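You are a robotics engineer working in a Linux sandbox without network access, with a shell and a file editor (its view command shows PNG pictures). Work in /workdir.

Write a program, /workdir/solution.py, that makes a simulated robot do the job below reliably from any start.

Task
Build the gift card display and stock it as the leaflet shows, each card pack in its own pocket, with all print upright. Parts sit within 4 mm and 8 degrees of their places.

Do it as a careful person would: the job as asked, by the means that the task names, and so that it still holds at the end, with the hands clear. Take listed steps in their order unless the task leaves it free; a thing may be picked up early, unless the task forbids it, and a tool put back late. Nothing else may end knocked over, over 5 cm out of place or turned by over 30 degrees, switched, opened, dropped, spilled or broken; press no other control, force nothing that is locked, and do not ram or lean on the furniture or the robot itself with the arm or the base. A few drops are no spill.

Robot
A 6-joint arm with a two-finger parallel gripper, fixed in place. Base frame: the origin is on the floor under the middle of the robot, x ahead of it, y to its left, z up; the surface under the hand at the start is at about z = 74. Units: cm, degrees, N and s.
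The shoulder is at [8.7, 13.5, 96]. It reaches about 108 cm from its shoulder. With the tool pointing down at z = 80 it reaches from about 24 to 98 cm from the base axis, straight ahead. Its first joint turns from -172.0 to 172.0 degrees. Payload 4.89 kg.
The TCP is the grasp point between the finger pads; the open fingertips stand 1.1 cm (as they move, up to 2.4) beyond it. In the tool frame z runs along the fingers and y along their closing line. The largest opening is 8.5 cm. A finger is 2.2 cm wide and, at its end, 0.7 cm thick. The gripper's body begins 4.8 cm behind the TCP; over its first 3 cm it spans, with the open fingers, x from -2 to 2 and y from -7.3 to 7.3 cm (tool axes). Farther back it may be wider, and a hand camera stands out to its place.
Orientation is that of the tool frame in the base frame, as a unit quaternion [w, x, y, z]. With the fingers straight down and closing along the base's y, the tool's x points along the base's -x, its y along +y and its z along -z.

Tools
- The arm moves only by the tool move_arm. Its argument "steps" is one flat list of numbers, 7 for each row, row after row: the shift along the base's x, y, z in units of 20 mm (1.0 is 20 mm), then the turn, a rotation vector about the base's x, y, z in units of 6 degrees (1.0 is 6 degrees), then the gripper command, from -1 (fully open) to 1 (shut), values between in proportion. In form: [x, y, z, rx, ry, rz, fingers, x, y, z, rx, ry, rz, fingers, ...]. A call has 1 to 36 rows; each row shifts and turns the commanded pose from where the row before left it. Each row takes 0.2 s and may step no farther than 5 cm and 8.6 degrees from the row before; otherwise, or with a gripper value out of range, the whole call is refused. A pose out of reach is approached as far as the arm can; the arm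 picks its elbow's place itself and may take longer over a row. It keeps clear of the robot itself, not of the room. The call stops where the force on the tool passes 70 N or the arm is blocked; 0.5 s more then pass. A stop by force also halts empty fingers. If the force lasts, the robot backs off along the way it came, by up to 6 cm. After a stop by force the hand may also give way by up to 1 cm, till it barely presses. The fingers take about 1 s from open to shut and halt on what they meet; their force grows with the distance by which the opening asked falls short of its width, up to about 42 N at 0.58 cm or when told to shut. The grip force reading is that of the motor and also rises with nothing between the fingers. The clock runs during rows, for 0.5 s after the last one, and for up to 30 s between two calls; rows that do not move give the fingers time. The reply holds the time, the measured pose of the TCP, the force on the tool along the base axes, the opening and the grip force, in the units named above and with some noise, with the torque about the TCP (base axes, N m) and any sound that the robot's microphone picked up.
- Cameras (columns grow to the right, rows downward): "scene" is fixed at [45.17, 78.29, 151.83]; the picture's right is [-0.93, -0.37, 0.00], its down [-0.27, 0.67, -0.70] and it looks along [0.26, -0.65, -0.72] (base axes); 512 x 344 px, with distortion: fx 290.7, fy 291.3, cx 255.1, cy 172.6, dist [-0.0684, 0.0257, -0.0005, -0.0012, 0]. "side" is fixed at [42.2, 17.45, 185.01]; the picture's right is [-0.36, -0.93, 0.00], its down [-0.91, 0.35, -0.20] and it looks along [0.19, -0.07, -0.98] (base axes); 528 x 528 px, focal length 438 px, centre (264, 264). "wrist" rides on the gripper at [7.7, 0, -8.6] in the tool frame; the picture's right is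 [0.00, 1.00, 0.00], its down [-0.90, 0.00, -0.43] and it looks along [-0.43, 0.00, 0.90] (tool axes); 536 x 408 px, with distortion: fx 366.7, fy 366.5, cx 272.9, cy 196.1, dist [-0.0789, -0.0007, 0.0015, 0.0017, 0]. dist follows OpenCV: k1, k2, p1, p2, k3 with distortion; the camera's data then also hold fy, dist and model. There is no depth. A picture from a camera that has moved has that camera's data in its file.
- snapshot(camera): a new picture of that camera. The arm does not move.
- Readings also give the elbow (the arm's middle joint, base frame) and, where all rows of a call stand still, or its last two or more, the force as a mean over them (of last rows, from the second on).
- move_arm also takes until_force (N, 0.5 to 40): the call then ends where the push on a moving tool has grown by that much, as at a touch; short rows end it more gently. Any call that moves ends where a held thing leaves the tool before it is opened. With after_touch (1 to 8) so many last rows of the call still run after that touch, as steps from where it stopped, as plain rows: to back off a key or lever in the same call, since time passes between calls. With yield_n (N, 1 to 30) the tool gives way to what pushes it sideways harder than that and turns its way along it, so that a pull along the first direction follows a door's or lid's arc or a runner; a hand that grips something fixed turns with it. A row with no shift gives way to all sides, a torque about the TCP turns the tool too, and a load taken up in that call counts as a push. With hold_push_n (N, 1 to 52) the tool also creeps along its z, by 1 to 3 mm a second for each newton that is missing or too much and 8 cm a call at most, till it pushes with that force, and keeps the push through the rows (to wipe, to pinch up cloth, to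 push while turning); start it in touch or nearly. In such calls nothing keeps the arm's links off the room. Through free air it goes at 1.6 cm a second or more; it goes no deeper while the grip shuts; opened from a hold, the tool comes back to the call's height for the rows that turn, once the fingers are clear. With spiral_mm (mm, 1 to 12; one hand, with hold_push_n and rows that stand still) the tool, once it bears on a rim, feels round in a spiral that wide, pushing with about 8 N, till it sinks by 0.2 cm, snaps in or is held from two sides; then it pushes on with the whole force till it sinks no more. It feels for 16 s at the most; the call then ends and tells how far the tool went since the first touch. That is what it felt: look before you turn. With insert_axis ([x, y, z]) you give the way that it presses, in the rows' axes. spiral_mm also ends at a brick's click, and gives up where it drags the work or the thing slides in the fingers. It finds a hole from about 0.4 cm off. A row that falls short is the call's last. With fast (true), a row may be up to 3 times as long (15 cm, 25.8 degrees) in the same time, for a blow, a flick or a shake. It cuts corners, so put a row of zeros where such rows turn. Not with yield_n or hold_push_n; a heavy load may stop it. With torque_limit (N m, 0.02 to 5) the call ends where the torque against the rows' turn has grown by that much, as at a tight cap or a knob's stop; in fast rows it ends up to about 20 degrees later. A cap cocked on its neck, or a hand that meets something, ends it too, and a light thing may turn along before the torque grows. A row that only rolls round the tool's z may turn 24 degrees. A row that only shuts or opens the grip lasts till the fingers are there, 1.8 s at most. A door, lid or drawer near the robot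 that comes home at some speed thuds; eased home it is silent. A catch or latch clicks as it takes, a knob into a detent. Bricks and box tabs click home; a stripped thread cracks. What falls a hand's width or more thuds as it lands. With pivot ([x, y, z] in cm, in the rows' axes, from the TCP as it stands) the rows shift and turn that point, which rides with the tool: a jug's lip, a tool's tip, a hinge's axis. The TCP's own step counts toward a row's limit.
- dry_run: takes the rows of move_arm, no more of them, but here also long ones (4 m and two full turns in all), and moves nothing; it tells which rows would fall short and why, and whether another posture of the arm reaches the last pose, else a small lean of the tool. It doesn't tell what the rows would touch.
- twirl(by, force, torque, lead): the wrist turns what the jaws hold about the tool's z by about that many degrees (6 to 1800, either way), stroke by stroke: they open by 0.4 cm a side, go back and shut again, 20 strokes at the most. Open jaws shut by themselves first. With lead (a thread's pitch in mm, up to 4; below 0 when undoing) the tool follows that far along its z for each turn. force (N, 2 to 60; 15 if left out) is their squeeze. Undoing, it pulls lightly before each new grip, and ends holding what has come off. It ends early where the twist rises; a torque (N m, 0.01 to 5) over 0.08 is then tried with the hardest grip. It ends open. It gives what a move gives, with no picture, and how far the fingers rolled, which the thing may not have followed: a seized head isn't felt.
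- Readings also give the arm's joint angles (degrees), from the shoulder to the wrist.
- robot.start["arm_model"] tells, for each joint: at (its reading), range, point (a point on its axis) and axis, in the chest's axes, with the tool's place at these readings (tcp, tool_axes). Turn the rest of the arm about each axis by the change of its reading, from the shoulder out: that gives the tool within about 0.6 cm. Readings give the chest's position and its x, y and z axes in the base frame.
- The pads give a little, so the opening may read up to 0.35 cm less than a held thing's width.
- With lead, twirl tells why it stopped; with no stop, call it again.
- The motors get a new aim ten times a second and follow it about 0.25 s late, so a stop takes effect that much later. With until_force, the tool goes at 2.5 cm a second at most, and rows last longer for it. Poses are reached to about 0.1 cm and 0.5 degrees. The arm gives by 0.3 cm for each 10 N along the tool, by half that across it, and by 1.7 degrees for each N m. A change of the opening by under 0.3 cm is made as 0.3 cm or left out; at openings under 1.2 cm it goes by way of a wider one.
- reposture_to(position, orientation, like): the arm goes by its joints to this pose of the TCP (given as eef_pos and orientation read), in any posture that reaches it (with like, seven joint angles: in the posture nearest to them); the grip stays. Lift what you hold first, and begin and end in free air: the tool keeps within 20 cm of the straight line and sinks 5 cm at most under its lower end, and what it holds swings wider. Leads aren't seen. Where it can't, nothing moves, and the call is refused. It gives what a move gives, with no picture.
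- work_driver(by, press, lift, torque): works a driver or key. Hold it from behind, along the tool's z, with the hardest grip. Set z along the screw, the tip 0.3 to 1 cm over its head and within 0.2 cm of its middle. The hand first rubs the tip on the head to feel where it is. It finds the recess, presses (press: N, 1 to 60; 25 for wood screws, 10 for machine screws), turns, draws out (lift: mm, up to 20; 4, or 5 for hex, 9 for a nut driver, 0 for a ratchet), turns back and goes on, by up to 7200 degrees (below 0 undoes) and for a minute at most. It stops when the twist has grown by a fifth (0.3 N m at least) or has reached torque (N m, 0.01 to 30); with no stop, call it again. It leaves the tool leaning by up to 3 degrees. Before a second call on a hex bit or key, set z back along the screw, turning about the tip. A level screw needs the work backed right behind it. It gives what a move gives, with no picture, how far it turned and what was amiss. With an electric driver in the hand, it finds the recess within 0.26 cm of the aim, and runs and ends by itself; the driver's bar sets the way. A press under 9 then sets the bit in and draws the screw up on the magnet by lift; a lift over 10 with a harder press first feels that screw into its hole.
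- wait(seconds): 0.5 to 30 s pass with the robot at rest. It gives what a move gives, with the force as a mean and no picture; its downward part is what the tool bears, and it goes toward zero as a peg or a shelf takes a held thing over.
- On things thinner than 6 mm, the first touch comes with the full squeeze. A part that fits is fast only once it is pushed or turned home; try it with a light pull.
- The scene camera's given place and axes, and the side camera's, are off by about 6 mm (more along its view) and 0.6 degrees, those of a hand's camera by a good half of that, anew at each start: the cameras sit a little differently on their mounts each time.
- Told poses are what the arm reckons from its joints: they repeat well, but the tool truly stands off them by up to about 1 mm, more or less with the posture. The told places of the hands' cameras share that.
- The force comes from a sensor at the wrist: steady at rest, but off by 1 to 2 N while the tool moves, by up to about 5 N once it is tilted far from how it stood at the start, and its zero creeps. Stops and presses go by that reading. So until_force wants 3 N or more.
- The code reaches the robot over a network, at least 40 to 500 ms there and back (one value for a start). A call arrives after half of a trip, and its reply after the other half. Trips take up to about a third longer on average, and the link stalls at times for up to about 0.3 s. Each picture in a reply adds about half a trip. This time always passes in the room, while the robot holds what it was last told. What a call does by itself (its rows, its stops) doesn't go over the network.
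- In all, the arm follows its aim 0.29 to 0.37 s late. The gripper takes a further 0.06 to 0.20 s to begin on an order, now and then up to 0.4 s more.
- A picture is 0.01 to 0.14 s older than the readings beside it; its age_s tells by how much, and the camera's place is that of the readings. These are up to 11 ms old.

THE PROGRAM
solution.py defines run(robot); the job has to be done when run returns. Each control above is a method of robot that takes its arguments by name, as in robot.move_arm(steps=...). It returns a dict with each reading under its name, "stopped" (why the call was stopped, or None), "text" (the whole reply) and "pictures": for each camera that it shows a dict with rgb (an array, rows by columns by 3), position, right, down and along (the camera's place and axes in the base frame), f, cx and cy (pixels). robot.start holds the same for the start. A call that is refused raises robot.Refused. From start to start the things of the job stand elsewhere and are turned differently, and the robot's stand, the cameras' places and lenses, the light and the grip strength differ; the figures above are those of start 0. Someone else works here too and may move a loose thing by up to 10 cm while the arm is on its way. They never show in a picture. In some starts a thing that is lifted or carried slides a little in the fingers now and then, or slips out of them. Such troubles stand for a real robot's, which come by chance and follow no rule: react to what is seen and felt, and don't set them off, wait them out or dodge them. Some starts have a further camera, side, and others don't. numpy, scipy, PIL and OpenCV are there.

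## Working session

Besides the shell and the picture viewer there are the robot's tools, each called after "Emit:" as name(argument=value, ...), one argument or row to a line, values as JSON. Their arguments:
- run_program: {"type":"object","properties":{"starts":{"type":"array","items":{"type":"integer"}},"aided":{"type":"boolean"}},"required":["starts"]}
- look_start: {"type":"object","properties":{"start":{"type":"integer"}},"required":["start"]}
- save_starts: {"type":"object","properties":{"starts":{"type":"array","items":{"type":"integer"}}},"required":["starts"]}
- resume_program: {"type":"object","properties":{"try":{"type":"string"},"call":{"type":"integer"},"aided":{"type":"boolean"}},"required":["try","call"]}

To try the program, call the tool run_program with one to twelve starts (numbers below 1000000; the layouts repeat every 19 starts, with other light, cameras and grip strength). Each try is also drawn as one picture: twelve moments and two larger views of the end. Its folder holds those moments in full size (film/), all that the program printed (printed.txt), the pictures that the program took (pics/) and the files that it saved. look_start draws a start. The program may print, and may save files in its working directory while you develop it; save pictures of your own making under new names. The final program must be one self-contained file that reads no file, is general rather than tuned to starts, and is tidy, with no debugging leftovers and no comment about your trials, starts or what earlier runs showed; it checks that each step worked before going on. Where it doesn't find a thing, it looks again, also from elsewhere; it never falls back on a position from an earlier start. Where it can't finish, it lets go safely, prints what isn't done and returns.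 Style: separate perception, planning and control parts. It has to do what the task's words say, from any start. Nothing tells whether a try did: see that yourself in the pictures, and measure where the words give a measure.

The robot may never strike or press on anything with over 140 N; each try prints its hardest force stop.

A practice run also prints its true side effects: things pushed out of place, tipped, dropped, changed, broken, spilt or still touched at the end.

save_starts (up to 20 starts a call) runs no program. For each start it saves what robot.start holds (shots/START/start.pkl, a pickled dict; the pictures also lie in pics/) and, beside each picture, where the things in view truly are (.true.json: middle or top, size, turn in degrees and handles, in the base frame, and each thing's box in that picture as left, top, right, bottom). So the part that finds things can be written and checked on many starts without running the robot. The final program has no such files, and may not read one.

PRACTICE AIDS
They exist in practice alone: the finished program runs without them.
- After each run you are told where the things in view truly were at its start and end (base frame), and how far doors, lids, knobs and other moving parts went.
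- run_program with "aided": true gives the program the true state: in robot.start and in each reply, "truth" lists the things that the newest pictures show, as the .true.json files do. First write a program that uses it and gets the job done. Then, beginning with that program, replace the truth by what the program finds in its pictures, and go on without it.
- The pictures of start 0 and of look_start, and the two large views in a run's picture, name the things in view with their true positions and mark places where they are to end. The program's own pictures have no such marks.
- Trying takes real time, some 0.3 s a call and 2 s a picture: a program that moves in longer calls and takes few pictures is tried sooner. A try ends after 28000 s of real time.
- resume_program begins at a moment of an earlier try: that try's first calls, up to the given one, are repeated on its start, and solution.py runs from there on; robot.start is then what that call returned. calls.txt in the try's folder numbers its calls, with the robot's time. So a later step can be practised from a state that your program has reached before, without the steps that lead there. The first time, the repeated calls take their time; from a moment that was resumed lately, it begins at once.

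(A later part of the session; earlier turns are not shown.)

```bash
cd /workdir/dev && cat hv.py && cat src/90_job.py
```

```text
from lib import *
import os
DBG=os.environ.get('DBG')
def padframe(picture):
    pads = picture.tool @ frame((0, 0, fingertip(picture.opening) - 0.8))
    ahead = unit(np.cross(pads[:3, 1], UP))
    pads[:3, 0], pads[:3, 2] = ahead, np.cross(ahead, pads[:3, 1])
    return pads
def v1(self, picture, part, fresh=False, pressed=False, eased=False):
    pads=padframe(picture)
    across, lean = (0.15, 0.6) if fresh else (0.02, 0.08)
    still = 0.08 if fresh else 0.02, across, 0.06, lean, 0.2, lean
    slid, pivoted = (0.08, across, 0.3, lean, 0.2, lean), (0.08, across, 0.3, lean, 2.0, lean)
    slides, best = np.arange(0, 2.2, 0.3), (0.0, None)
    lever = carried(inverse(pads), part.middle)[0]
    straight = [(slide, 0, slid if slide else still) for slide in slides]
    if pressed: aslant = list(itertools.product(slides, np.arange(-16, 17, 4), [pivoted]))
    elif eased: aslant = list(itertools.product([0], (-3,0,3), [pivoted]))
    else: aslant = list(itertools.product(slides[:3], np.sign(lever)*np.array([2,5,8]), [pivoted])) if abs(lever)>1 else []
    rows=[]
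    for cases, enough in ((straight, np.inf), (aslant, np.inf if not pressed else 1.15)):
        for slide, pivot, spread in cases if best[0] < enough else ():
            trial = replace(part, pose=pads @ frame((0, 0, -slide), (0, pivot, 0)) @ inverse(pads) @ part.pose)
            fit = fit_edges([picture], [trial], pads, spread, self.known(part))
            doubt = 0.06 * slide + 0.003 * abs(pivot) + {still: 0, slid: 0.07, pivoted: 0.12}[spread]
            merit = fit.merit - doubt * np.clip(30 / (fit.expected + 1), 1, 2)
            mv=offset(np.eye(4),inverse(pads)@fit.motion@trial.pose@inverse(part.pose)@pads)
            rows.append((merit,{still:'still',slid:'slid',pivoted:'piv'}[spread],fit.support,fit.weakest,fit.expected,mv[[0,2,4]]))
            if fit.support > 0.6 and merit > best[0]:
                best = merit, fit.motion @ trial.pose
    if DBG and not fresh:
        b=[max((r for r in rows if r[1]==k),key=lambda r:r[0],default=None) for k in('still','slid','piv')]
        if b[2] and b[2][0]>b[0][0]-0.03: print(part.name,'P' if pressed else 'A' if eased else '-',' | '.join(f'{r[0]:.2f} s{r[2]:.2f} w{r[3]:.2f} e{r[4]:.0f} {np.round(r[5],1)}' for r in b if r))
    if best[1] is not None:
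        part.pose = best[1]
    return best[1] is not None
import copy
P=dict(kv.split('=') for kv in os.environ.get('P','').split(',') if kv)
def par(k,d): return float(P.get(k,d))
def only(picture,colour):
    if colour=='white' or par('mask',1)==0: return picture
    hue,sat,_=np.moveaxis(balanced(picture),2,0)
    near=cv2.dilate(((np.abs(wrapped(hue-HUES[colour][0]))<par('hue',45))&(sat>par('sat',0.2))).astype(np.uint8),np.ones((int(par('dil',5)),)*2))
    out=copy.copy(picture); out.slopes=[s*near[...,None] for s in picture.slopes]
    return out
def balance(shape):
    v=np.prod(shape.boxes[:,1]-shape.boxes[:,0],axis=1); return v@shape.boxes.mean(1)/v.sum()
def v2(self, picture, part, fresh=False, pressed=False, eased=False):
    pads=padframe(picture); picture=only(picture,part.colour)
    across, lean = (0.15, 0.6) if fresh else (0.02, 0.08)
    still = 0.08 if fresh else 0.02, across, 0.06, lean, 0.2, lean
    slid, pivoted = (0.08, across, 0.3, lean, 0.2, lean), (par('px',0.05), across, par('pz',0.15), lean, 2.0, lean)
    lever = carried(inverse(pads)@part.pose, balance(part.shape))[0]
    slides, best = np.arange(0, 2.2, 0.3), (0.0, None)
    if abs(lever)>1.2 and not fresh:
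        cases=[(0,0,still)]+[(0.1,np.sign(lever)*p,pivoted) for p in (1.5,4,7)]
    else: cases = [(slide, 0, slid if slide else still) for slide in slides]
    if eased: cases.append((0,0,pivoted))
    wide = list(itertools.product(slides[:int(par('ns',8))], np.arange(-16, 17, 4), [pivoted]))
    rows=[]
    for cases, enough in ((cases, np.inf), (wide, par('en',1.15) if pressed else par('en2',0.5))):
        for slide, pivot, spread in cases if best[0] < enough else ():
            trial = replace(part, pose=pads @ frame((0, 0, -slide), (0, pivot, 0)) @ inverse(pads) @ part.pose)
            fit = fit_edges([picture], [trial], pads, spread, self.known(part))
            doubt = par('ds',0.06) * slide + par('dp',0.003) * abs(pivot) + {still: 0, slid: 0.07, pivoted: par('d0',0.12)}[spread]
            merit = fit.merit - doubt * np.clip(30 / (fit.expected + 1), 1, 2)
            mv=offset(np.eye(4),inverse(pads)@fit.motion@trial.pose@inverse(part.pose)@pads)
            rows.append((merit,{still:'still',slid:'slid',pivoted:'piv'}[spread],fit.support,fit.weakest,fit.expected,mv[[0,2,4]]))
            if fit.support > par('ms',0.6) and merit > best[0]:
                best = merit, fit.motion @ trial.pose
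    if DBG:
        b=[max((r for r in rows if r[1]==k),key=lambda r:r[0],default=None) for k in('still','slid','piv')]
        print(part.name,'F' if fresh else 'P' if pressed else 'A' if eased else '-',f'{lever:.1f}',' | '.join(f'{r[0]:.2f} s{r[2]:.2f} w{r[3]:.2f} e{r[4]:.0f} {np.round(r[5],1)}' for r in b if r))
    if best[1] is not None:
        part.pose = best[1]
    return best[1] is not None
def v3(self, picture, part, fresh=False, pressed=False, eased=False):
    picture, pads = narrowed(picture, part.colour), padframe(picture)
    across, lean = (0.15, 0.6) if fresh else (0.02, 0.08)
    still = 0.08 if fresh else 0.02, across, 0.06, lean, 0.2, lean
    slid, pivoted = (par('fx',0.25) if fresh else 0.08, across, 0.3, lean, 0.2, lean), (0.05, across, 0.15, lean, 2.0, lean)
    lever, slides = carried(inverse(pads) @ part.pose, part.shape.balance)[0], np.arange(0, 2.2, 0.3)
    if fresh or abs(lever) < 1.2:
        likely = [(slide, 0, slid) for slide in slides[1-int(fresh):]]
    else:
        likely = [(0.1, np.sign(lever) * pivot, pivoted) for pivot in (1.5, 4, 7)]
    forced, best = itertools.product(slides, np.arange(-16, 17, 4), [pivoted]), (0.0, None)
    for extra, cases, enough in ((0,[(0, 0, still), *likely], np.inf), (0 if pressed else par('ex',0),forced, 1.15 if pressed else par('en2',0.95))):
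        for slide, pivot, spread in cases if best[0] < enough else ():
            trial = replace(part, pose=pads @ frame((0, 0, -slide), (0, pivot, 0)) @ inverse(pads) @ part.pose)
            fit = fit_edges([picture], [trial], pads, spread, self.known(part))
            doubt = extra + 0.06 * slide + 0.003 * abs(pivot) + {still: 0, slid: 0.07, pivoted: 0.12}[spread]
            merit = fit.merit - doubt * np.clip(30 / (fit.expected + 1), 1, 2)
            if fit.support > 0.6 and merit > best[0]:
                best = merit, fit.motion @ trial.pose
    if best[1] is not None:
        part.pose = best[1]
    return best[1] is not None
def v4(self, picture, part, fresh=False, pressed=False, eased=False):
    picture, pads = narrowed(picture, part.colour), padframe(picture)
    across, lean = (0.15, 0.6) if fresh else (par('ac',0.02), par('le',0.08))
    lever = carried(inverse(pads) @ part.pose, part.shape.balance)[0]
    # slide, pivot, spread x, z, pivot, doubt
    likely = [(0, 0, (0.08 if fresh else 0.02, 0.06, 0.2), 0)]
    if fresh: likely.append((0, 0, (0.25, 0.25, 0.2), 0.07))
    if abs(lever) < 1.2: likely += [(slide, 0, (0.08, 0.3, par('sp',0.2)), 0.07 + 0.06 * slide) for slide in np.arange(0.3, 2.2, 0.3)]
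    else: likely += [(0.1, np.sign(lever) * pivot, (0.05, 0.15, 2.0), par('g0',0.12) + 0.003 * pivot) for pivot in (1.5, 4, 7)]
    forced = [(0, pivot, (par('px',0.1), par('pz',0.2), 2.0), (0.12 if pressed else par('ex',0.22)) + 0.003 * abs(pivot)) for pivot in np.arange(-16, 17, 4)]
    best=(0.0,None)
    for slide, pivot, (x, z, turn), doubt in likely+forced:
        if best[0]>1.45-doubt: continue
        trial = replace(part, pose=pads @ frame((0, 0, -slide), (0, pivot, 0)) @ inverse(pads) @ part.pose)
        fit = fit_edges([picture], [trial], pads, (x, across, z, lean, turn, lean), self.known(part))
        merit = fit.merit - doubt * np.clip(par('cn',30) / (fit.expected + 1), 1, 2)
        if fit.support > par('ms',0.6) and merit > best[0]:
            best = merit, fit.motion @ trial.pose
    if best[1] is not None:
        part.pose = best[1]
    return best[1] is not None
class Hand:
    """Takes the gripper, its camera and the part that it holds round the known things."""

    def __init__(self, arm, router, scene):
        self.arm, self.router, self.scene = arm, router, scene
        self.part, self.hold = None, None

    @property
    def body(self):
        spheres = hand_spheres(round(self.arm.opening, 1))
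        return np.vstack([spheres, skin_spheres(self.part.shape, self.hold)]) if self.part else spheres

    def travel(self, goal, room=-1.0):
        """Goes to the goal; False if there is no way, or if there isn't that much room there."""
        things = self.scene.known(self.part)
        if goal is None or self.router.room([goal], self.body, things) < room:
            return False
        waypoints = self.router.route(self.arm.tool, goal, self.body, things)
        stopped = waypoints and self.arm.follow(waypoints, *((3.0, 7.0) if self.part else (4.0, 8.0)))
        if stopped:
            raise Trouble(f'the arm stopped on its way: {stopped}')
        return bool(waypoints)

    def look(self, target, views, count=1):
        """Pictures of the target from the first views (distance, heading, slant) that the hand can get to."""
        reached = (self.arm.picture() for view in views if self.travel(viewpoint(target, *view), 1.5))
        return list(itertools.islice(reached, count))

    def measure(self, **known):
        """Takes a picture and sees how the part lies in the hand; gives the picture and whether the part shows."""
        if self.arm.opening < 0.2:
            raise Trouble(f'the {self.part.name} has slipped out')
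        picture = self.arm.picture()
        self.part.pose = picture.tool @ self.hold
        seen = self.scene.hold_in(picture, self.part, **known)
        self.hold = inverse(picture.tool) @ self.part.pose
        return picture, seen

    def let_go(self, opening, back):
        self.arm.grip(opening)
        self.part = None
        self.arm.feel(-back * self.arm.tool[:3, 2], 12, 0.5)

    def rise(self):
        """Lifts the empty hand over the things round it and opens it."""
        tool = self.arm.tool
        tops = [thing.heights[1] for thing in self.scene.known(self.scene.leaflet)
                if np.linalg.norm((thing.middle - tool[:3, 3])[:2]) < 20]
        clear = self.router.raised(tool, hand_spheres(FULL_OPENING), TABLE_HEIGHT + max([6, *tops]) + 1, 0)
        if not self.travel(clear):
            self.arm.feel(8 * UP, self.arm.TOUCH, 0.5)
        self.arm.grip(FULL_OPENING)


# ======================================================================================
# Control: looking round
# ======================================================================================

SURVEYS = [[((44, -2), 60, -5, 10), ((48, 38), 60, 45, 12), ((78, 38), 54, 65, 22), ((86, 14), 56, 0, 32),
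            ((86, -14), 56, -15, 32), ((64, 20), 52, -70, 22), ((76, -40), 54, -70, 22), ((46, -42), 60, -55, 12),
            ((62, -28), 52, 70, 22)],
           [((40, -30), 54, -100, 15), ((70, -44), 54, -35, 28), ((72, -14), 52, -75, 25), ((90, 0), 58, 0, 38),
            ((72, 14), 52, 75, 25), ((70, 44), 54, 25, 28), ((40, 30), 54, 100, 15), ((46, 0), 52, 60, 18)]]
BASE_VIEWS = [[(36, 100, 15), (36, 0, 15), (36, -100, 15), (34, 0, 50)],
              [(40, 55, 25), (40, -55, 25), (42, 0, 35), (32, 20, 20)]]


class Lookout:
    """Takes the pictures that the scene needs, and more from elsewhere where something isn't found."""

    def __init__(self, hand):
        self.hand, self.scene, self.seats = hand, hand.scene, []

    @property
    def display(self):
        return [self.scene.base] + [seat.part for seat in self.seats if seat.part]

    @property
    def loose(self):
        return [part for part in self.scene.known(*self.display) if part in self.scene.parts]

    def survey(self, views):
        return [picture for spot, *view in views for picture in self.hand.look((*spot, TABLE_HEIGHT + 2), [view])]

    def look_round(self, spot, distance=42):
        """Pictures of a spot from the robot's side and from both hands."""
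        bearing, pictures = heading_of(spot - self.hand.router.kinematics.origin), []
        for turn in (75, 0, -75):
            views = [(distance + farther, bearing + share * turn, slant) for share in (1, 0.7, 0.4)
                     for farther in (0, 8) for slant in (28, 40, 15, 52)]
            pictures += self.hand.look(spot, views)
        return pictures

    def take_stock(self):
        """Finds all things and reads the leaflet."""
        scene, pictures = self.scene, []
        for views, close_views in zip(SURVEYS, BASE_VIEWS):
            pictures += self.survey(views)
            scene.sketch(pictures)
            if scene.base.pose is not None:
                pictures += self.hand.look(scene.base.middle + 1.3 * UP, close_views, len(close_views))
                if calibrate(scene.camera, pictures, scene.base):
                    break
        else:
            raise Trouble('the base is not found')
        scene.leaflet.pose = None
        scene.find_missing(pictures)
        if scene.missing():
            pictures = self.survey(SURVEYS[1])
            scene.find_missing(pictures, fallen=True)
        if scene.leaflet.pose is None:
            raise Trouble('the leaflet is not found')
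        plan = scene.read_plan(pictures) or scene.read_plan(self.look_round(scene.leaflet.middle, 50))
        if plan is None:
            raise Trouble('the leaflet cannot be read')
        self.seats = assembly_order(scene.base, plan)

    def view_display(self, target, turns=(0,)):
        """Pictures of the display from its front, turned by so much."""
        ahead = heading_of(self.scene.base.pose[:3, 1])
        return [picture for turn in turns for picture in self.hand.look(target, [
            (distance, ahead + turn + aside, slant) for aside in (0, 25, -25, 60, -60)
            for distance in (34, 40) for slant in (45, 35, 25)])]

    def sits(self, seat, part, pictures):
        """Whether the pictures show the part in the seat, with its print upright and to the front."""
        self.scene.find_at(part, pictures, seat.pose)
        self.scene.face_print(part, pictures, either_way_up=True, enough=0.16)
        return seat.turn_of(part) is not None

    def check(self, seat, part):
        """Notes a part as seated if it is seen in its seat."""
        target = carried(self.scene.base.pose, seat.local[:3, 3] / 2 + 5 * UP)
        for turns in ((0,), (40, -40)):
            pictures = self.view_display(target, turns)
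            self.scene.register(pictures, self.display)
            if self.sits(seat, part, pictures):
                seat.part = part
                return
        raise Trouble(f'the {seat.name} is not in its seat')

    def check_stopover(self, part):
        if not self.scene.refit(part, self.look_round(part.middle, 36), freedom(part, 0.8)):
            raise Trouble(f'the {part.name} does not stand as it was put')

    def inspect(self):
        """Looks over the whole display, and counts a seat as empty again if its part is no longer in it."""
        pictures = self.view_display(self.scene.base.middle + 7 * UP, (35, -35, 0))
        self.scene.register(pictures, self.display)
        for seat in self.seats:
            if seat.part and seat.shape in PRINTED and not self.sits(seat, seat.part, pictures):
                seat.part = None

    def review(self, spot, *suspects):
        """Finds again whatever has moved or fallen round a spot; a part may have fallen into its seat."""
        scene, middle = self.scene, self.scene.base.middle
        front = self.view_display(middle + 4 * UP)
        if not scene.register(front, self.display) and not scene.relocate(self.look_round(middle, 50), self.display):
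            raise Trouble('the display is lost from sight')
        pictures = self.look_round(np.append(spot[:2], TABLE_HEIGHT + 2))
        scene.forget_moved([part for part in self.loose if part in suspects], pictures, scene.SURE)
        scene.forget_moved(self.loose, pictures, scene.LIKELY)
        scene.forget_moved(self.display[1:], front, scene.LIKELY)
        for seat in self.seats:
            if seat.part and seat.part.pose is None:
                seat.part = None
            part = next(filter(seat.takes, scene.missing()), None)
            if part and seat.ready:
                scene.find_at(part, front, seat.pose)
        scene.find_missing(pictures, [(centre - 30, centre + 30) for centre in spot[:2]], fallen=True)
        for views in SURVEYS:
            if scene.missing():
                scene.find_missing(self.survey(views), fallen=True)


# ======================================================================================
# Control: the job
# ======================================================================================

class Job:
    """Fills the seats in their order, and takes up again what goes wrong."""

    ROUNDS, MOST_ATTEMPTS = 2, 12
    NUDGES = (0, 0), (0, 0), (0, 0.12), (0, -0.12)

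    def __init__(self, robot):
        self.scene, kinematics = Scene(), Kinematics(robot.start)
        self.arm, self.router = Arm(robot, kinematics, self.scene.camera), Router(kinematics)
        self.planner, self.hand = Planner(self.router), Hand(self.arm, self.router, self.scene)
        self.lookout = Lookout(self.hand)
        self.attempts, self.vouched, self.home = Counter(), set(), None

    def confirm(self, part, shift):
        """Sees from here that the part is where it was, unless other views have just vouched for it."""
        if not self.scene.refit(part, [self.arm.picture()], freedom(part, shift)) and part not in self.vouched:
            raise Trouble(f'the {part.name} has moved')

    def approach(self, part, pick):
        """Brings the open fingers in line with the part, looking at it on the way."""
        arm, stand = self.arm, shifted(pick.entry(part), pick.stand_off)
        if not self.hand.travel(stand):
            raise Trouble(f'there is no way to the {part.name}')
        self.confirm(part, 0.8)
        arm.grip(pick.opening)
        if arm.creep(pick.entry(part)):
            arm.creep(stand)
            raise Trouble(f'the hand met something on its way to the {part.name}')
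        self.confirm(part, 0.5)
        if np.abs(offset(arm.tool, pick.entry(part)) / (0.25, 0.25, 1, 1.5, 1.5, 1.5)).max() > 1:
            arm.align(np.eye(4), pick.entry(part))

    def take(self, part, pick):
        arm, hand = self.arm, self.hand
        self.approach(part, pick)
        if arm.feel(pick.grip(part)[:3, 3] - arm.tool[:3, 3], arm.TOUCH, 0.5):
            hand.let_go(pick.opening, pick.back)
            raise Trouble(f'the fingers met something at the {part.name}')
        arm.grip(0.0)
        if abs(arm.opening - pick.grasp.width) > 0.3:
            hand.let_go(pick.opening, pick.back)
            raise Trouble(f'the {part.name} is not in the grip')
        self.home = Seat(f'old place of the {part.name}', part.shape, part.pose)
        hand.part, hand.hold = part, pick.grasp.squared(inverse(arm.tool) @ part.pose)
        stopped = arm.slide(pick.lift * UP, 0.6)
        if stopped:
            raise Trouble(f'the {part.name} did not come up: {stopped}')
        if not hand.measure(fresh=True)[1] and part not in self.vouched:
            arm.feel(-pick.lift * UP, arm.TOUCH)
            part.pose = self.home.pose
            hand.let_go(pick.opening, pick.back)
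            raise Trouble(f'the {part.name} is not held as it should be')

    def plan_drop(self, seat, turn):
        part = self.hand.part
        drop = self.planner.drop(part, self.hand.hold, self.arm.opening, seat.pose @ turn, self.scene.known(part))
        if drop is None:
            raise Trouble(f'the hand has no room at the {seat.name}')
        return drop

    def measure(self, seat, pressed=False):
        """Sees how the part lies in the hand and where the display stands from here."""
        picture, _ = self.hand.measure(pressed=pressed)
        if seat.base and not self.scene.register([picture], self.lookout.display):
            raise Trouble('the display has moved')
        for support in seat.supports:
            if support.shape is SHELF:
                self.scene.refit(support.part, [picture], (0.25, 0.15, 0.05, 0.1, 0.1, 0.5))

    def heights(self, seat, turn):
        """How high the points of the held part are over where they belong."""
        skin = self.hand.part.shape.skin
        return (carried(self.arm.tool @ self.hand.hold, skin) - carried(seat.pose @ turn, skin))[:, 2]

    def ease(self, seat, idle):
        """Presses a caught part lightly to feel where it rests, and shifts it away from there."""
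        arm, axes = self.arm, seat.pose[:3, :3]
        arm.slide(-0.35 * UP)
        force, torque = (arm.load - idle) @ axes
        if force[2] > 3:
            moment = torque - np.cross(arm.tool[:3, :3] @ self.hand.hold[:3, 3] @ axes, force)
            away = np.clip([4 * moment[1] / self.hand.part.shape.size[0], 3 * force[1]] / force[2], -1, 1)
            arm.slide(0.38 * UP + 0.17 * axes[:, :2] @ away)

    def lower(self, seat, turn, drop):
        """Lowers the held part from over its seat; tells whether it gets deep enough to be let go."""
        arm, idle = self.arm, self.arm.load
        for _ in range(4):
            depth = self.heights(seat, turn).mean() - (drop.release or -0.15)
            bears = bool(arm.feel(-depth * UP, 15 if drop.in_slot else 6) or (arm.load - idle)[0, 2] > 5)
            self.measure(seat, pressed=bears)
            heights = self.heights(seat, turn)
            if heights.max() < 0.9 + (0 if bears else drop.release):
                return True
            if not (bears and drop.in_slot) or np.ptp(heights) > 0.7:
                break
            self.ease(seat, idle)
        return False

    def put(self, seat, turn):
        """Brings the held part into the seat and lets it go there."""
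        arm, hand = self.arm, self.hand

        def over_seat(height, nudge=(0, 0)):
            return shifted(seat.pose @ turn, seat.pose[:3, :2] @ nudge + height * UP)

        drop = self.plan_drop(seat, turn)
        if not hand.travel(over_seat(drop.hover + self.planner.ARRIVAL) @ inverse(hand.hold)):
            raise Trouble(f'there is no way to the {seat.name}')
        for nudge in self.NUDGES:
            self.measure(seat)
            drop = self.plan_drop(seat, turn)
            arm.align(hand.hold, over_seat(drop.hover + 0.2))
            self.measure(seat)
            arm.align(hand.hold, over_seat(drop.hover, nudge))
            if self.lower(seat, turn, drop):
                hand.part.pose = seat.pose @ turn
                hand.let_go(drop.opening, drop.back)
                return
            arm.slide((drop.hover + 1.0 - self.heights(seat, turn).min()) * UP, 0.6)
        raise Trouble(f'the {hand.part.name} did not go in')

    def empty_hand(self):
        """Puts a held part back where it stood; failing that, lowers it till it rests and lets it go."""
        arm, hand = self.arm, self.hand
        if hand.part:
            arm.grip(0.0)
            with suppress(Trouble):
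                if arm.opening > 0.2:
                    self.put(self.home, np.eye(4))
        if hand.part:
            hand.part.pose = arm.tool @ hand.hold
            hand.part.forget()
            if arm.opening > 0.2:
                arm.feel((TABLE_HEIGHT - lowest(placed(arm.tool, hand.body))) * UP, 5, 0.5)
                hand.let_go(min(arm.opening + 1.0, FULL_OPENING), 3.0)
            hand.part = None

    def recover(self, part, before, grasp):
        """Empties the hand and finds out what is where now; if the part is as before, its grasp gets the blame."""
        self.empty_hand()
        self.hand.rise()
        self.lookout.review(carried(part.last_seen if part.pose is None else part.pose, part.shape.middle), part)
        if part.pose is not None and np.abs(offset(before, part.pose) / (1, 1, 1, 8, 8, 8)).max() < 0.5:
            self.vouched.add(part)
            self.planner.failures[part, grasp] += 1
        else:
            self.vouched.discard(part)

    def carry_out(self, transfer, seat):
        self.take(transfer.part, transfer.pick)
        self.put(transfer.seat, transfer.turn)
        self.hand.rise()
        if transfer.seat is seat:
            self.lookout.check(seat, transfer.part)
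        else:
            self.lookout.check_stopover(transfer.part)

    def advance(self, seat):
        """Takes the next step toward filling the seat, and looks again if that goes wrong."""
        parts = list(filter(seat.takes, self.lookout.loose))
        arrived = [part for part in parts if seat.turn_of(part) is not None]
        transfer = None if arrived else self.planner.plan(seat, self.lookout.loose, self.scene.known())
        part = transfer.part if transfer else (arrived or parts)[0]
        before = part.pose
        self.attempts[seat] += 1 if transfer else 4
        try:
            if arrived:
                self.lookout.check(seat, part)
            elif transfer:
                self.carry_out(transfer, seat)
            else:
                raise Trouble(f'no grasp is found for the {seat.name}')
        except Trouble as trouble:
            print(f'Looking again, as {trouble}.')
            self.recover(part, before, transfer and transfer.pick.grasp)

    def empty_seats(self):
        return [seat for seat in self.lookout.seats if not seat.part]

    def next_seat(self):
        """The first empty seat that can be filled."""
        return next((seat for seat in self.lookout.seats if seat.ready and self.attempts[seat] < self.MOST_ATTEMPTS
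                     and any(map(seat.takes, self.lookout.loose))), None)

    def work(self):
        self.lookout.take_stock()
        for rounds_left in reversed(range(self.ROUNDS)):
            self.attempts.clear()
            for seat in iter(self.next_seat, None):
                self.advance(seat)
            self.lookout.inspect()
            if not self.empty_seats():
                return
            if rounds_left:
                self.lookout.review(self.scene.base.middle)
        raise Trouble('all attempts are used up')


def run(robot):
    job = Job(robot)
    try:
        job.work()
        print('The display is built and stocked.')
    except Trouble as trouble:
        job.empty_hand()
        with suppress(Trouble):
            job.hand.rise()
        undone = ', '.join(seat.name for seat in job.empty_seats()) or 'everything'
        print(f'Stopped, as {trouble}. Not done: {undone}.')
```

```bash
cd /workdir/dev && cat src/10_geometry.py src/20_shapes.py src/30_hand.py
```

```text
"""Builds the gift card display and stocks it as its leaflet shows.

Lengths are in cm and angles in degrees. A pose is a 4 x 4 matrix; a part's own frame has its
origin in the middle of its foot, x along its length, y through its thickness and z up.
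"""
import itertools
from collections import Counter
from contextlib import suppress
from copy import copy
from dataclasses import dataclass, field, replace
from functools import lru_cache

import cv2
import numpy as np
from scipy.optimize import linear_sum_assignment
from scipy.spatial.transform import Rotation

# ======================================================================================
# Geometry
# ======================================================================================

UP = np.array([0.0, 0.0, 1.0])


def frame(at=(0, 0, 0), turn=(0, 0, 0)):
    """The pose with this origin and this rotation vector."""
    pose = np.eye(4)
    pose[:3, :3] = cv2.Rodrigues(np.radians(np.asarray(turn, float)))[0]
    pose[:3, 3] = at
    return pose


HALF_TURN = frame(turn=180 * UP)


def inverse(pose):
    out = np.eye(4)
    out[:3, :3] = pose[:3, :3].T
    out[:3, 3] = -pose[:3, :3].T @ pose[:3, 3]
    return out


def carried(pose, points):
    return np.asarray(points, float) @ pose[:3, :3].T + pose[:3, 3]


def shifted(pose, shift):
    out = pose.copy()
    out[:3, 3] += shift
    return out


def turn_of(pose):
    return Rotation.from_matrix(pose[:3, :3]).as_rotvec(degrees=True)


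def offset(start, end):
    """Shift and turn from one pose to another, as six numbers in the axes of the first."""
    step = inverse(start) @ end
    return np.concatenate([step[:3, 3], turn_of(step)])


def nudged(pose, step):
    return pose @ frame(step[:3], step[3:])


def unit(vector):
    return vector / (np.linalg.norm(vector, axis=-1, keepdims=True) + 1e-12)


def angle_between(first, second):
    return float(np.degrees(np.arccos(np.clip(unit(first) @ unit(second), -1, 1))))


def wrapped(angle):
    return (angle + 180) % 360 - 180


def heading_of(direction):
    return float(np.degrees(np.arctan2(direction[1], direction[0])))


def grid(*axes):
    return np.array(list(itertools.product(*axes)), float)


# ======================================================================================
# The kit: shapes of the parts and their seats in the display
# ======================================================================================

def box(x, y, z):
    return [(x[0], y[0], z[0]), (x[1], y[1], z[1])]


def loop(corners):
    return list(zip(corners, corners[1:] + corners[:1]))


def level_rim(x, y, z):
    return loop([(x[0], y[0], z), (x[1], y[0], z), (x[1], y[1], z), (x[0], y[1], z)])


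def slab_edges(outline, thickness):
    """The edges of an outline in x and z that is drawn out along y."""
    front, back = ([(x, side * thickness / 2, z) for x, z in outline] for side in (-1, 1))
    return loop(front) + loop(back) + list(zip(front, back))


def oblong(length, height):
    return [(-length / 2, 0), (length / 2, 0), (length / 2, height), (-length / 2, height)]


def mirrored(half):
    return half + [(-x, z) for x, z in reversed(half)]


class Shape:
    """A rigid part: boxes that fill it, and points along the edges that a camera can see."""

    def __init__(self, boxes, edges, spacing=0.45):
        self.boxes = np.array(boxes, float)
        self.low, self.high = self.boxes[:, 0].min(0), self.boxes[:, 1].max(0)
        self.middle = (self.low + self.high) / 2
        self.size = self.high - self.low
        self.balance = np.average(self.boxes.mean(1), axis=0, weights=np.ptp(self.boxes, axis=1).prod(1))
        points, directions, numbers = [], [], []
        for number, (start, end) in enumerate(np.array(edges, float)):
            length = np.linalg.norm(end - start)
            if length > 0.35:
                count = max(3, round(length / spacing))
                points += [start + (end - start) * (i + 1) / (count + 1) for i in range(count)]
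                directions += [(end - start) / length] * count
                numbers += [number] * count
        self.points, self.directions = np.array(points), np.array(directions)
        self.edge_numbers = np.array(numbers)
        self.skin = np.vstack([self.points[::2], np.array(edges, float)[:, 0]])
        self.core = self.middle + grid(np.linspace(-0.4, 0.4, 9), [0], (-0.35, -0.1, 0.15, 0.35)) * self.size

    def gaps(self, points):
        """The distance of each point from the part, below zero inside it."""
        beyond = np.maximum(self.boxes[:, 0] - points[:, None], points[:, None] - self.boxes[:, 1])
        return (np.linalg.norm(np.maximum(beyond, 0), axis=2) + np.minimum(beyond.max(2), 0)).min(1)

    def spans(self, points):
        """Which points lie in the box round the part."""
        return (np.abs(points - self.middle) < self.size / 2).all(1)

    def rest(self, tilt):
        """The pose with this tilt that stands centred on the origin."""
        pose = frame(turn=tilt)
        return shifted(pose, np.abs(pose[2, :3]) @ self.size / 2 * UP - carried(pose, self.middle))


TABLE_HEIGHT = 74.0
BASE_TOP = 2.6
SLOT_FLOOR = 0.7
SIDE_X, SIDE_Y, STRIP_Y = 10.1, 0.8, -8.4
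NOTCHES = [(-5.55, 3.3), (-0.75, 6.5), (4.05, 9.7)]
FORK_X, FORK_FLOOR = 6.75, 12.7
SHELF_LIP, POCKET_X, POCKET_FLOOR = 0.8, 4.82, 1.2
HEADER_TAB = 1.2
RACK_FLOOR = 0.5
LEAFLET_REST = frame((0, 0, 0.45), (-30, 0, 0))
PLAN_MIDDLE, PLAN_SCALE = (10.08, 4.43), 0.354


def base_shape():
    slots = [((x - 0.42, x + 0.42), (SIDE_Y - 7.79, SIDE_Y + 7.79)) for x in (-SIDE_X, SIDE_X)]
    slots.append(((-8.55, 8.55), (STRIP_Y - 0.22, STRIP_Y + 0.22)))
    edges = slab_edges(oblong(25.0, BASE_TOP), 19.4)
    for x, y in slots:
        edges += level_rim(x, y, BASE_TOP - 0.15)
    low, top = (0, BASE_TOP), BASE_TOP - 0.15
    boxes = [box((-12.5, 12.5), (-9.7, 9.7), (0, top)),
             box((-12.5, -10.67), (-9.7, 9.7), low), box((10.67, 12.5), (-9.7, 9.7), low),
             box((-9.53, 9.53), (-8.03, 9.7), low), box((-12.5, 12.5), (8.7, 9.7), low),
             box((-12.5, 12.5), (-9.7, -8.77), low)]
    return Shape(boxes, edges, spacing=0.8)


def side_shape():
    columns = [(-7.75, NOTCHES[0][1] + 1.4)]
    for (x, floor), riser in zip(NOTCHES, (NOTCHES[1][1] + 1.4, NOTCHES[2][1] + 1.4, 14.9)):
        columns += [(x - 1.37, floor), (x + 1.37, riser)]
    columns += [(FORK_X - 0.26, FORK_FLOOR), (FORK_X + 0.26, 14.9), (7.75, 0)]
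    outline, boxes = [(-7.75, 0)], []
    for number, ((left, top), (right, _)) in enumerate(zip(columns, columns[1:])):
        boxes.append(box((left, right), (-0.4, 0.4), (0, top)))
        if number % 2:
            outline += [(left, top), (right, top)]
        else:
            outline += [(left, top - 0.2), (left + 0.2, top), (right - 0.2, top), (right, top - 0.2)]
    return Shape(boxes, slab_edges(outline + [(7.75, 0)], 0.8))


def shelf_shape():
    edges = slab_edges(mirrored([(10.6, SHELF_LIP), (10.6, 0.3), (10.9, 0), (11.2, 0), (11.2, 3.2)]), 2.6)
    length, width = (-11.2, 11.2), (-1.3, 1.3)
    boxes = [box(length, width, (SHELF_LIP, POCKET_FLOOR))]
    for flare, top in ((0.0, 3.05), (0.15, 3.2)):
        half_length, half_width, walls = 4.38 + flare, 0.88 + flare, (SHELF_LIP, top)
        boxes.append(box((half_length - POCKET_X, POCKET_X - half_length), width, walls))
        for side in (-1, 1):
            pocket = (side * POCKET_X - half_length, side * POCKET_X + half_length), (-half_width, half_width)
            edges += level_rim(*pocket, top if flare else POCKET_FLOOR)
            edges += [] if flare else level_rim(*pocket, top)[1::2]
            boxes += [box(sorted((side * (POCKET_X + half_length), side * 11.2)), width, walls),
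                      box(length, sorted((side * half_width, side * 1.3)), walls)]
    boxes += [box(sorted((side * 10.6, side * 11.2)), width, (0, SHELF_LIP)) for side in (-1, 1)]
    return Shape(boxes, edges)


def plain_shape(length, thickness, height, spacing=0.45):
    boxes = [box((-length / 2, length / 2), (-thickness / 2, thickness / 2), (0, height))]
    return Shape(boxes, slab_edges(oblong(length, height), thickness), spacing)


def pack_shape():
    """Its edges are rounded, so they show a little inside its box."""
    outline = [(x, z + 0.02) for x, z in oblong(8.55, 5.36)]
    return Shape([box((-4.3, 4.3), (-0.8, 0.8), (0, 5.4))], slab_edges(outline, 1.57))


def header_shape():
    outline = mirrored([(9.4, 0), (9.6, 0.2), (9.6, HEADER_TAB), (11.7, HEADER_TAB), (11.7, 10.6)])
    boxes = [box((-11.7, 11.7), (-0.2, 0.2), (HEADER_TAB, 10.6)), box((-9.6, 9.6), (-0.2, 0.2), (0, 10.6))]
    return Shape(boxes, slab_edges(outline, 0.4), spacing=0.6)


def leaflet_shape():
    plan = [(PLAN_MIDDLE[0] + x * PLAN_SCALE, -0.15, PLAN_MIDDLE[1] + y * PLAN_SCALE)
            for x, y in ((-12.5, -9.7), (12.5, -9.7), (12.5, 9.7), (-12.5, 9.7))]
    sheet = [(x, -0.15, z) for x, z in oblong(42.0, 29.7)]
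    return Shape([box((-21, 21), (-0.15, 0.15), (0, 29.7))], loop(sheet) + loop(plan), spacing=1.0)


BASE, SIDE, SHELF, HEADER = base_shape(), side_shape(), shelf_shape(), header_shape()
PACK, STRIP = pack_shape(), plain_shape(17.0, 0.4, 4.6)
SIDE_RACK, SIGN_RACK = plain_shape(12.0, 9.0, 2.0), plain_shape(14.0, 8.5, 2.0)
LEAFLET = leaflet_shape()
PRINTED = PACK, STRIP, HEADER
RACKS = {SIDE: (SIDE_RACK, 2.5), HEADER: (SIGN_RACK, 2.1), STRIP: (SIGN_RACK, 2.1)}


def flips(shape):
    """The half turns that lay a shape's box onto itself, beginning with none."""
    turns = [(0, 0, 0), (0, 0, 180), (0, 180, 0), (180, 0, 0)]
    return [frame(shape.middle, turn) @ frame(-shape.middle) for turn in turns]


# ======================================================================================
# The hand's shape
# ======================================================================================

FULL_OPENING = 8.5
CAMERA_MOUNT = frame((7.7, 0, -8.67)) @ frame(turn=(0, -25.5, 0)) @ frame(turn=(0, 0, 90))
POINTING_DOWN = frame(turn=(0, 180, 0))


def link_angle(opening):
    return np.arcsin((opening / 2 - 0.49) / 5.715)


def fingertip(opening):
    """How far the fingertips stand beyond the TCP."""
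    return 1.1 + 5.5 * (np.cos(link_angle(opening)) - np.cos(link_angle(FULL_OPENING)))


@lru_cache(maxsize=None)
def hand_spheres(opening):
    """Spheres (x, y, z, radius) in the tool frame that fill the gripper and its camera."""
    face, tip = opening / 2, fingertip(opening)
    swing = link_angle(FULL_OPENING) - link_angle(opening) - 0.13
    heel, knuckle = (face + 0.8, tip - 4.45), (face + 2.55, tip - 4.95)
    crank = (3.06 + 3.18 * np.cos(swing), -8.35 + 3.18 * np.sin(swing))
    bars = [((face + 0.35, tip - 0.35), (face + 0.35, tip - 3.5), 6, (-0.75, 0, 0.75), 0.35),
            ((face + 0.9, tip - 1.25), (face + 0.9, tip - 4.4), 7, (-0.4, 0.4), 0.47),
            (heel, knuckle, 4, (-1.2, -0.4, 0.4, 1.2), 0.62),
            (knuckle, crank, 6, (-0.8, 0, 0.8), 0.65),
            (heel, (1.27, -7.7), 6, (-1.3, 0, 1.3), 0.65),
            ((3.06, -8.35), crank, 3, (-0.6, 0.6), 0.8)]
    spheres = [(x, side * y, z, radius) for start, end, count, columns, radius in bars
               for y, z in np.linspace(start, end, count) for x in columns for side in (-1, 1)]
    spheres += [(0, y, -9.3, 3.1) for y in (-1.2, 1.2)] + [(0, 0, z, 4.3) for z in (-12, -15, -18, -21)]
    spheres += [(8.2, y, -10.0, 2.3) for y in (-0.5, 0.5)] + [(5.0, 0, -11.8, 1.6)]
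    spheres += [(-4.5, y, z, 1.75) for y in (-0.6, 0.6) for z in (-9.5, -11.3)]
    return np.array(spheres)
```

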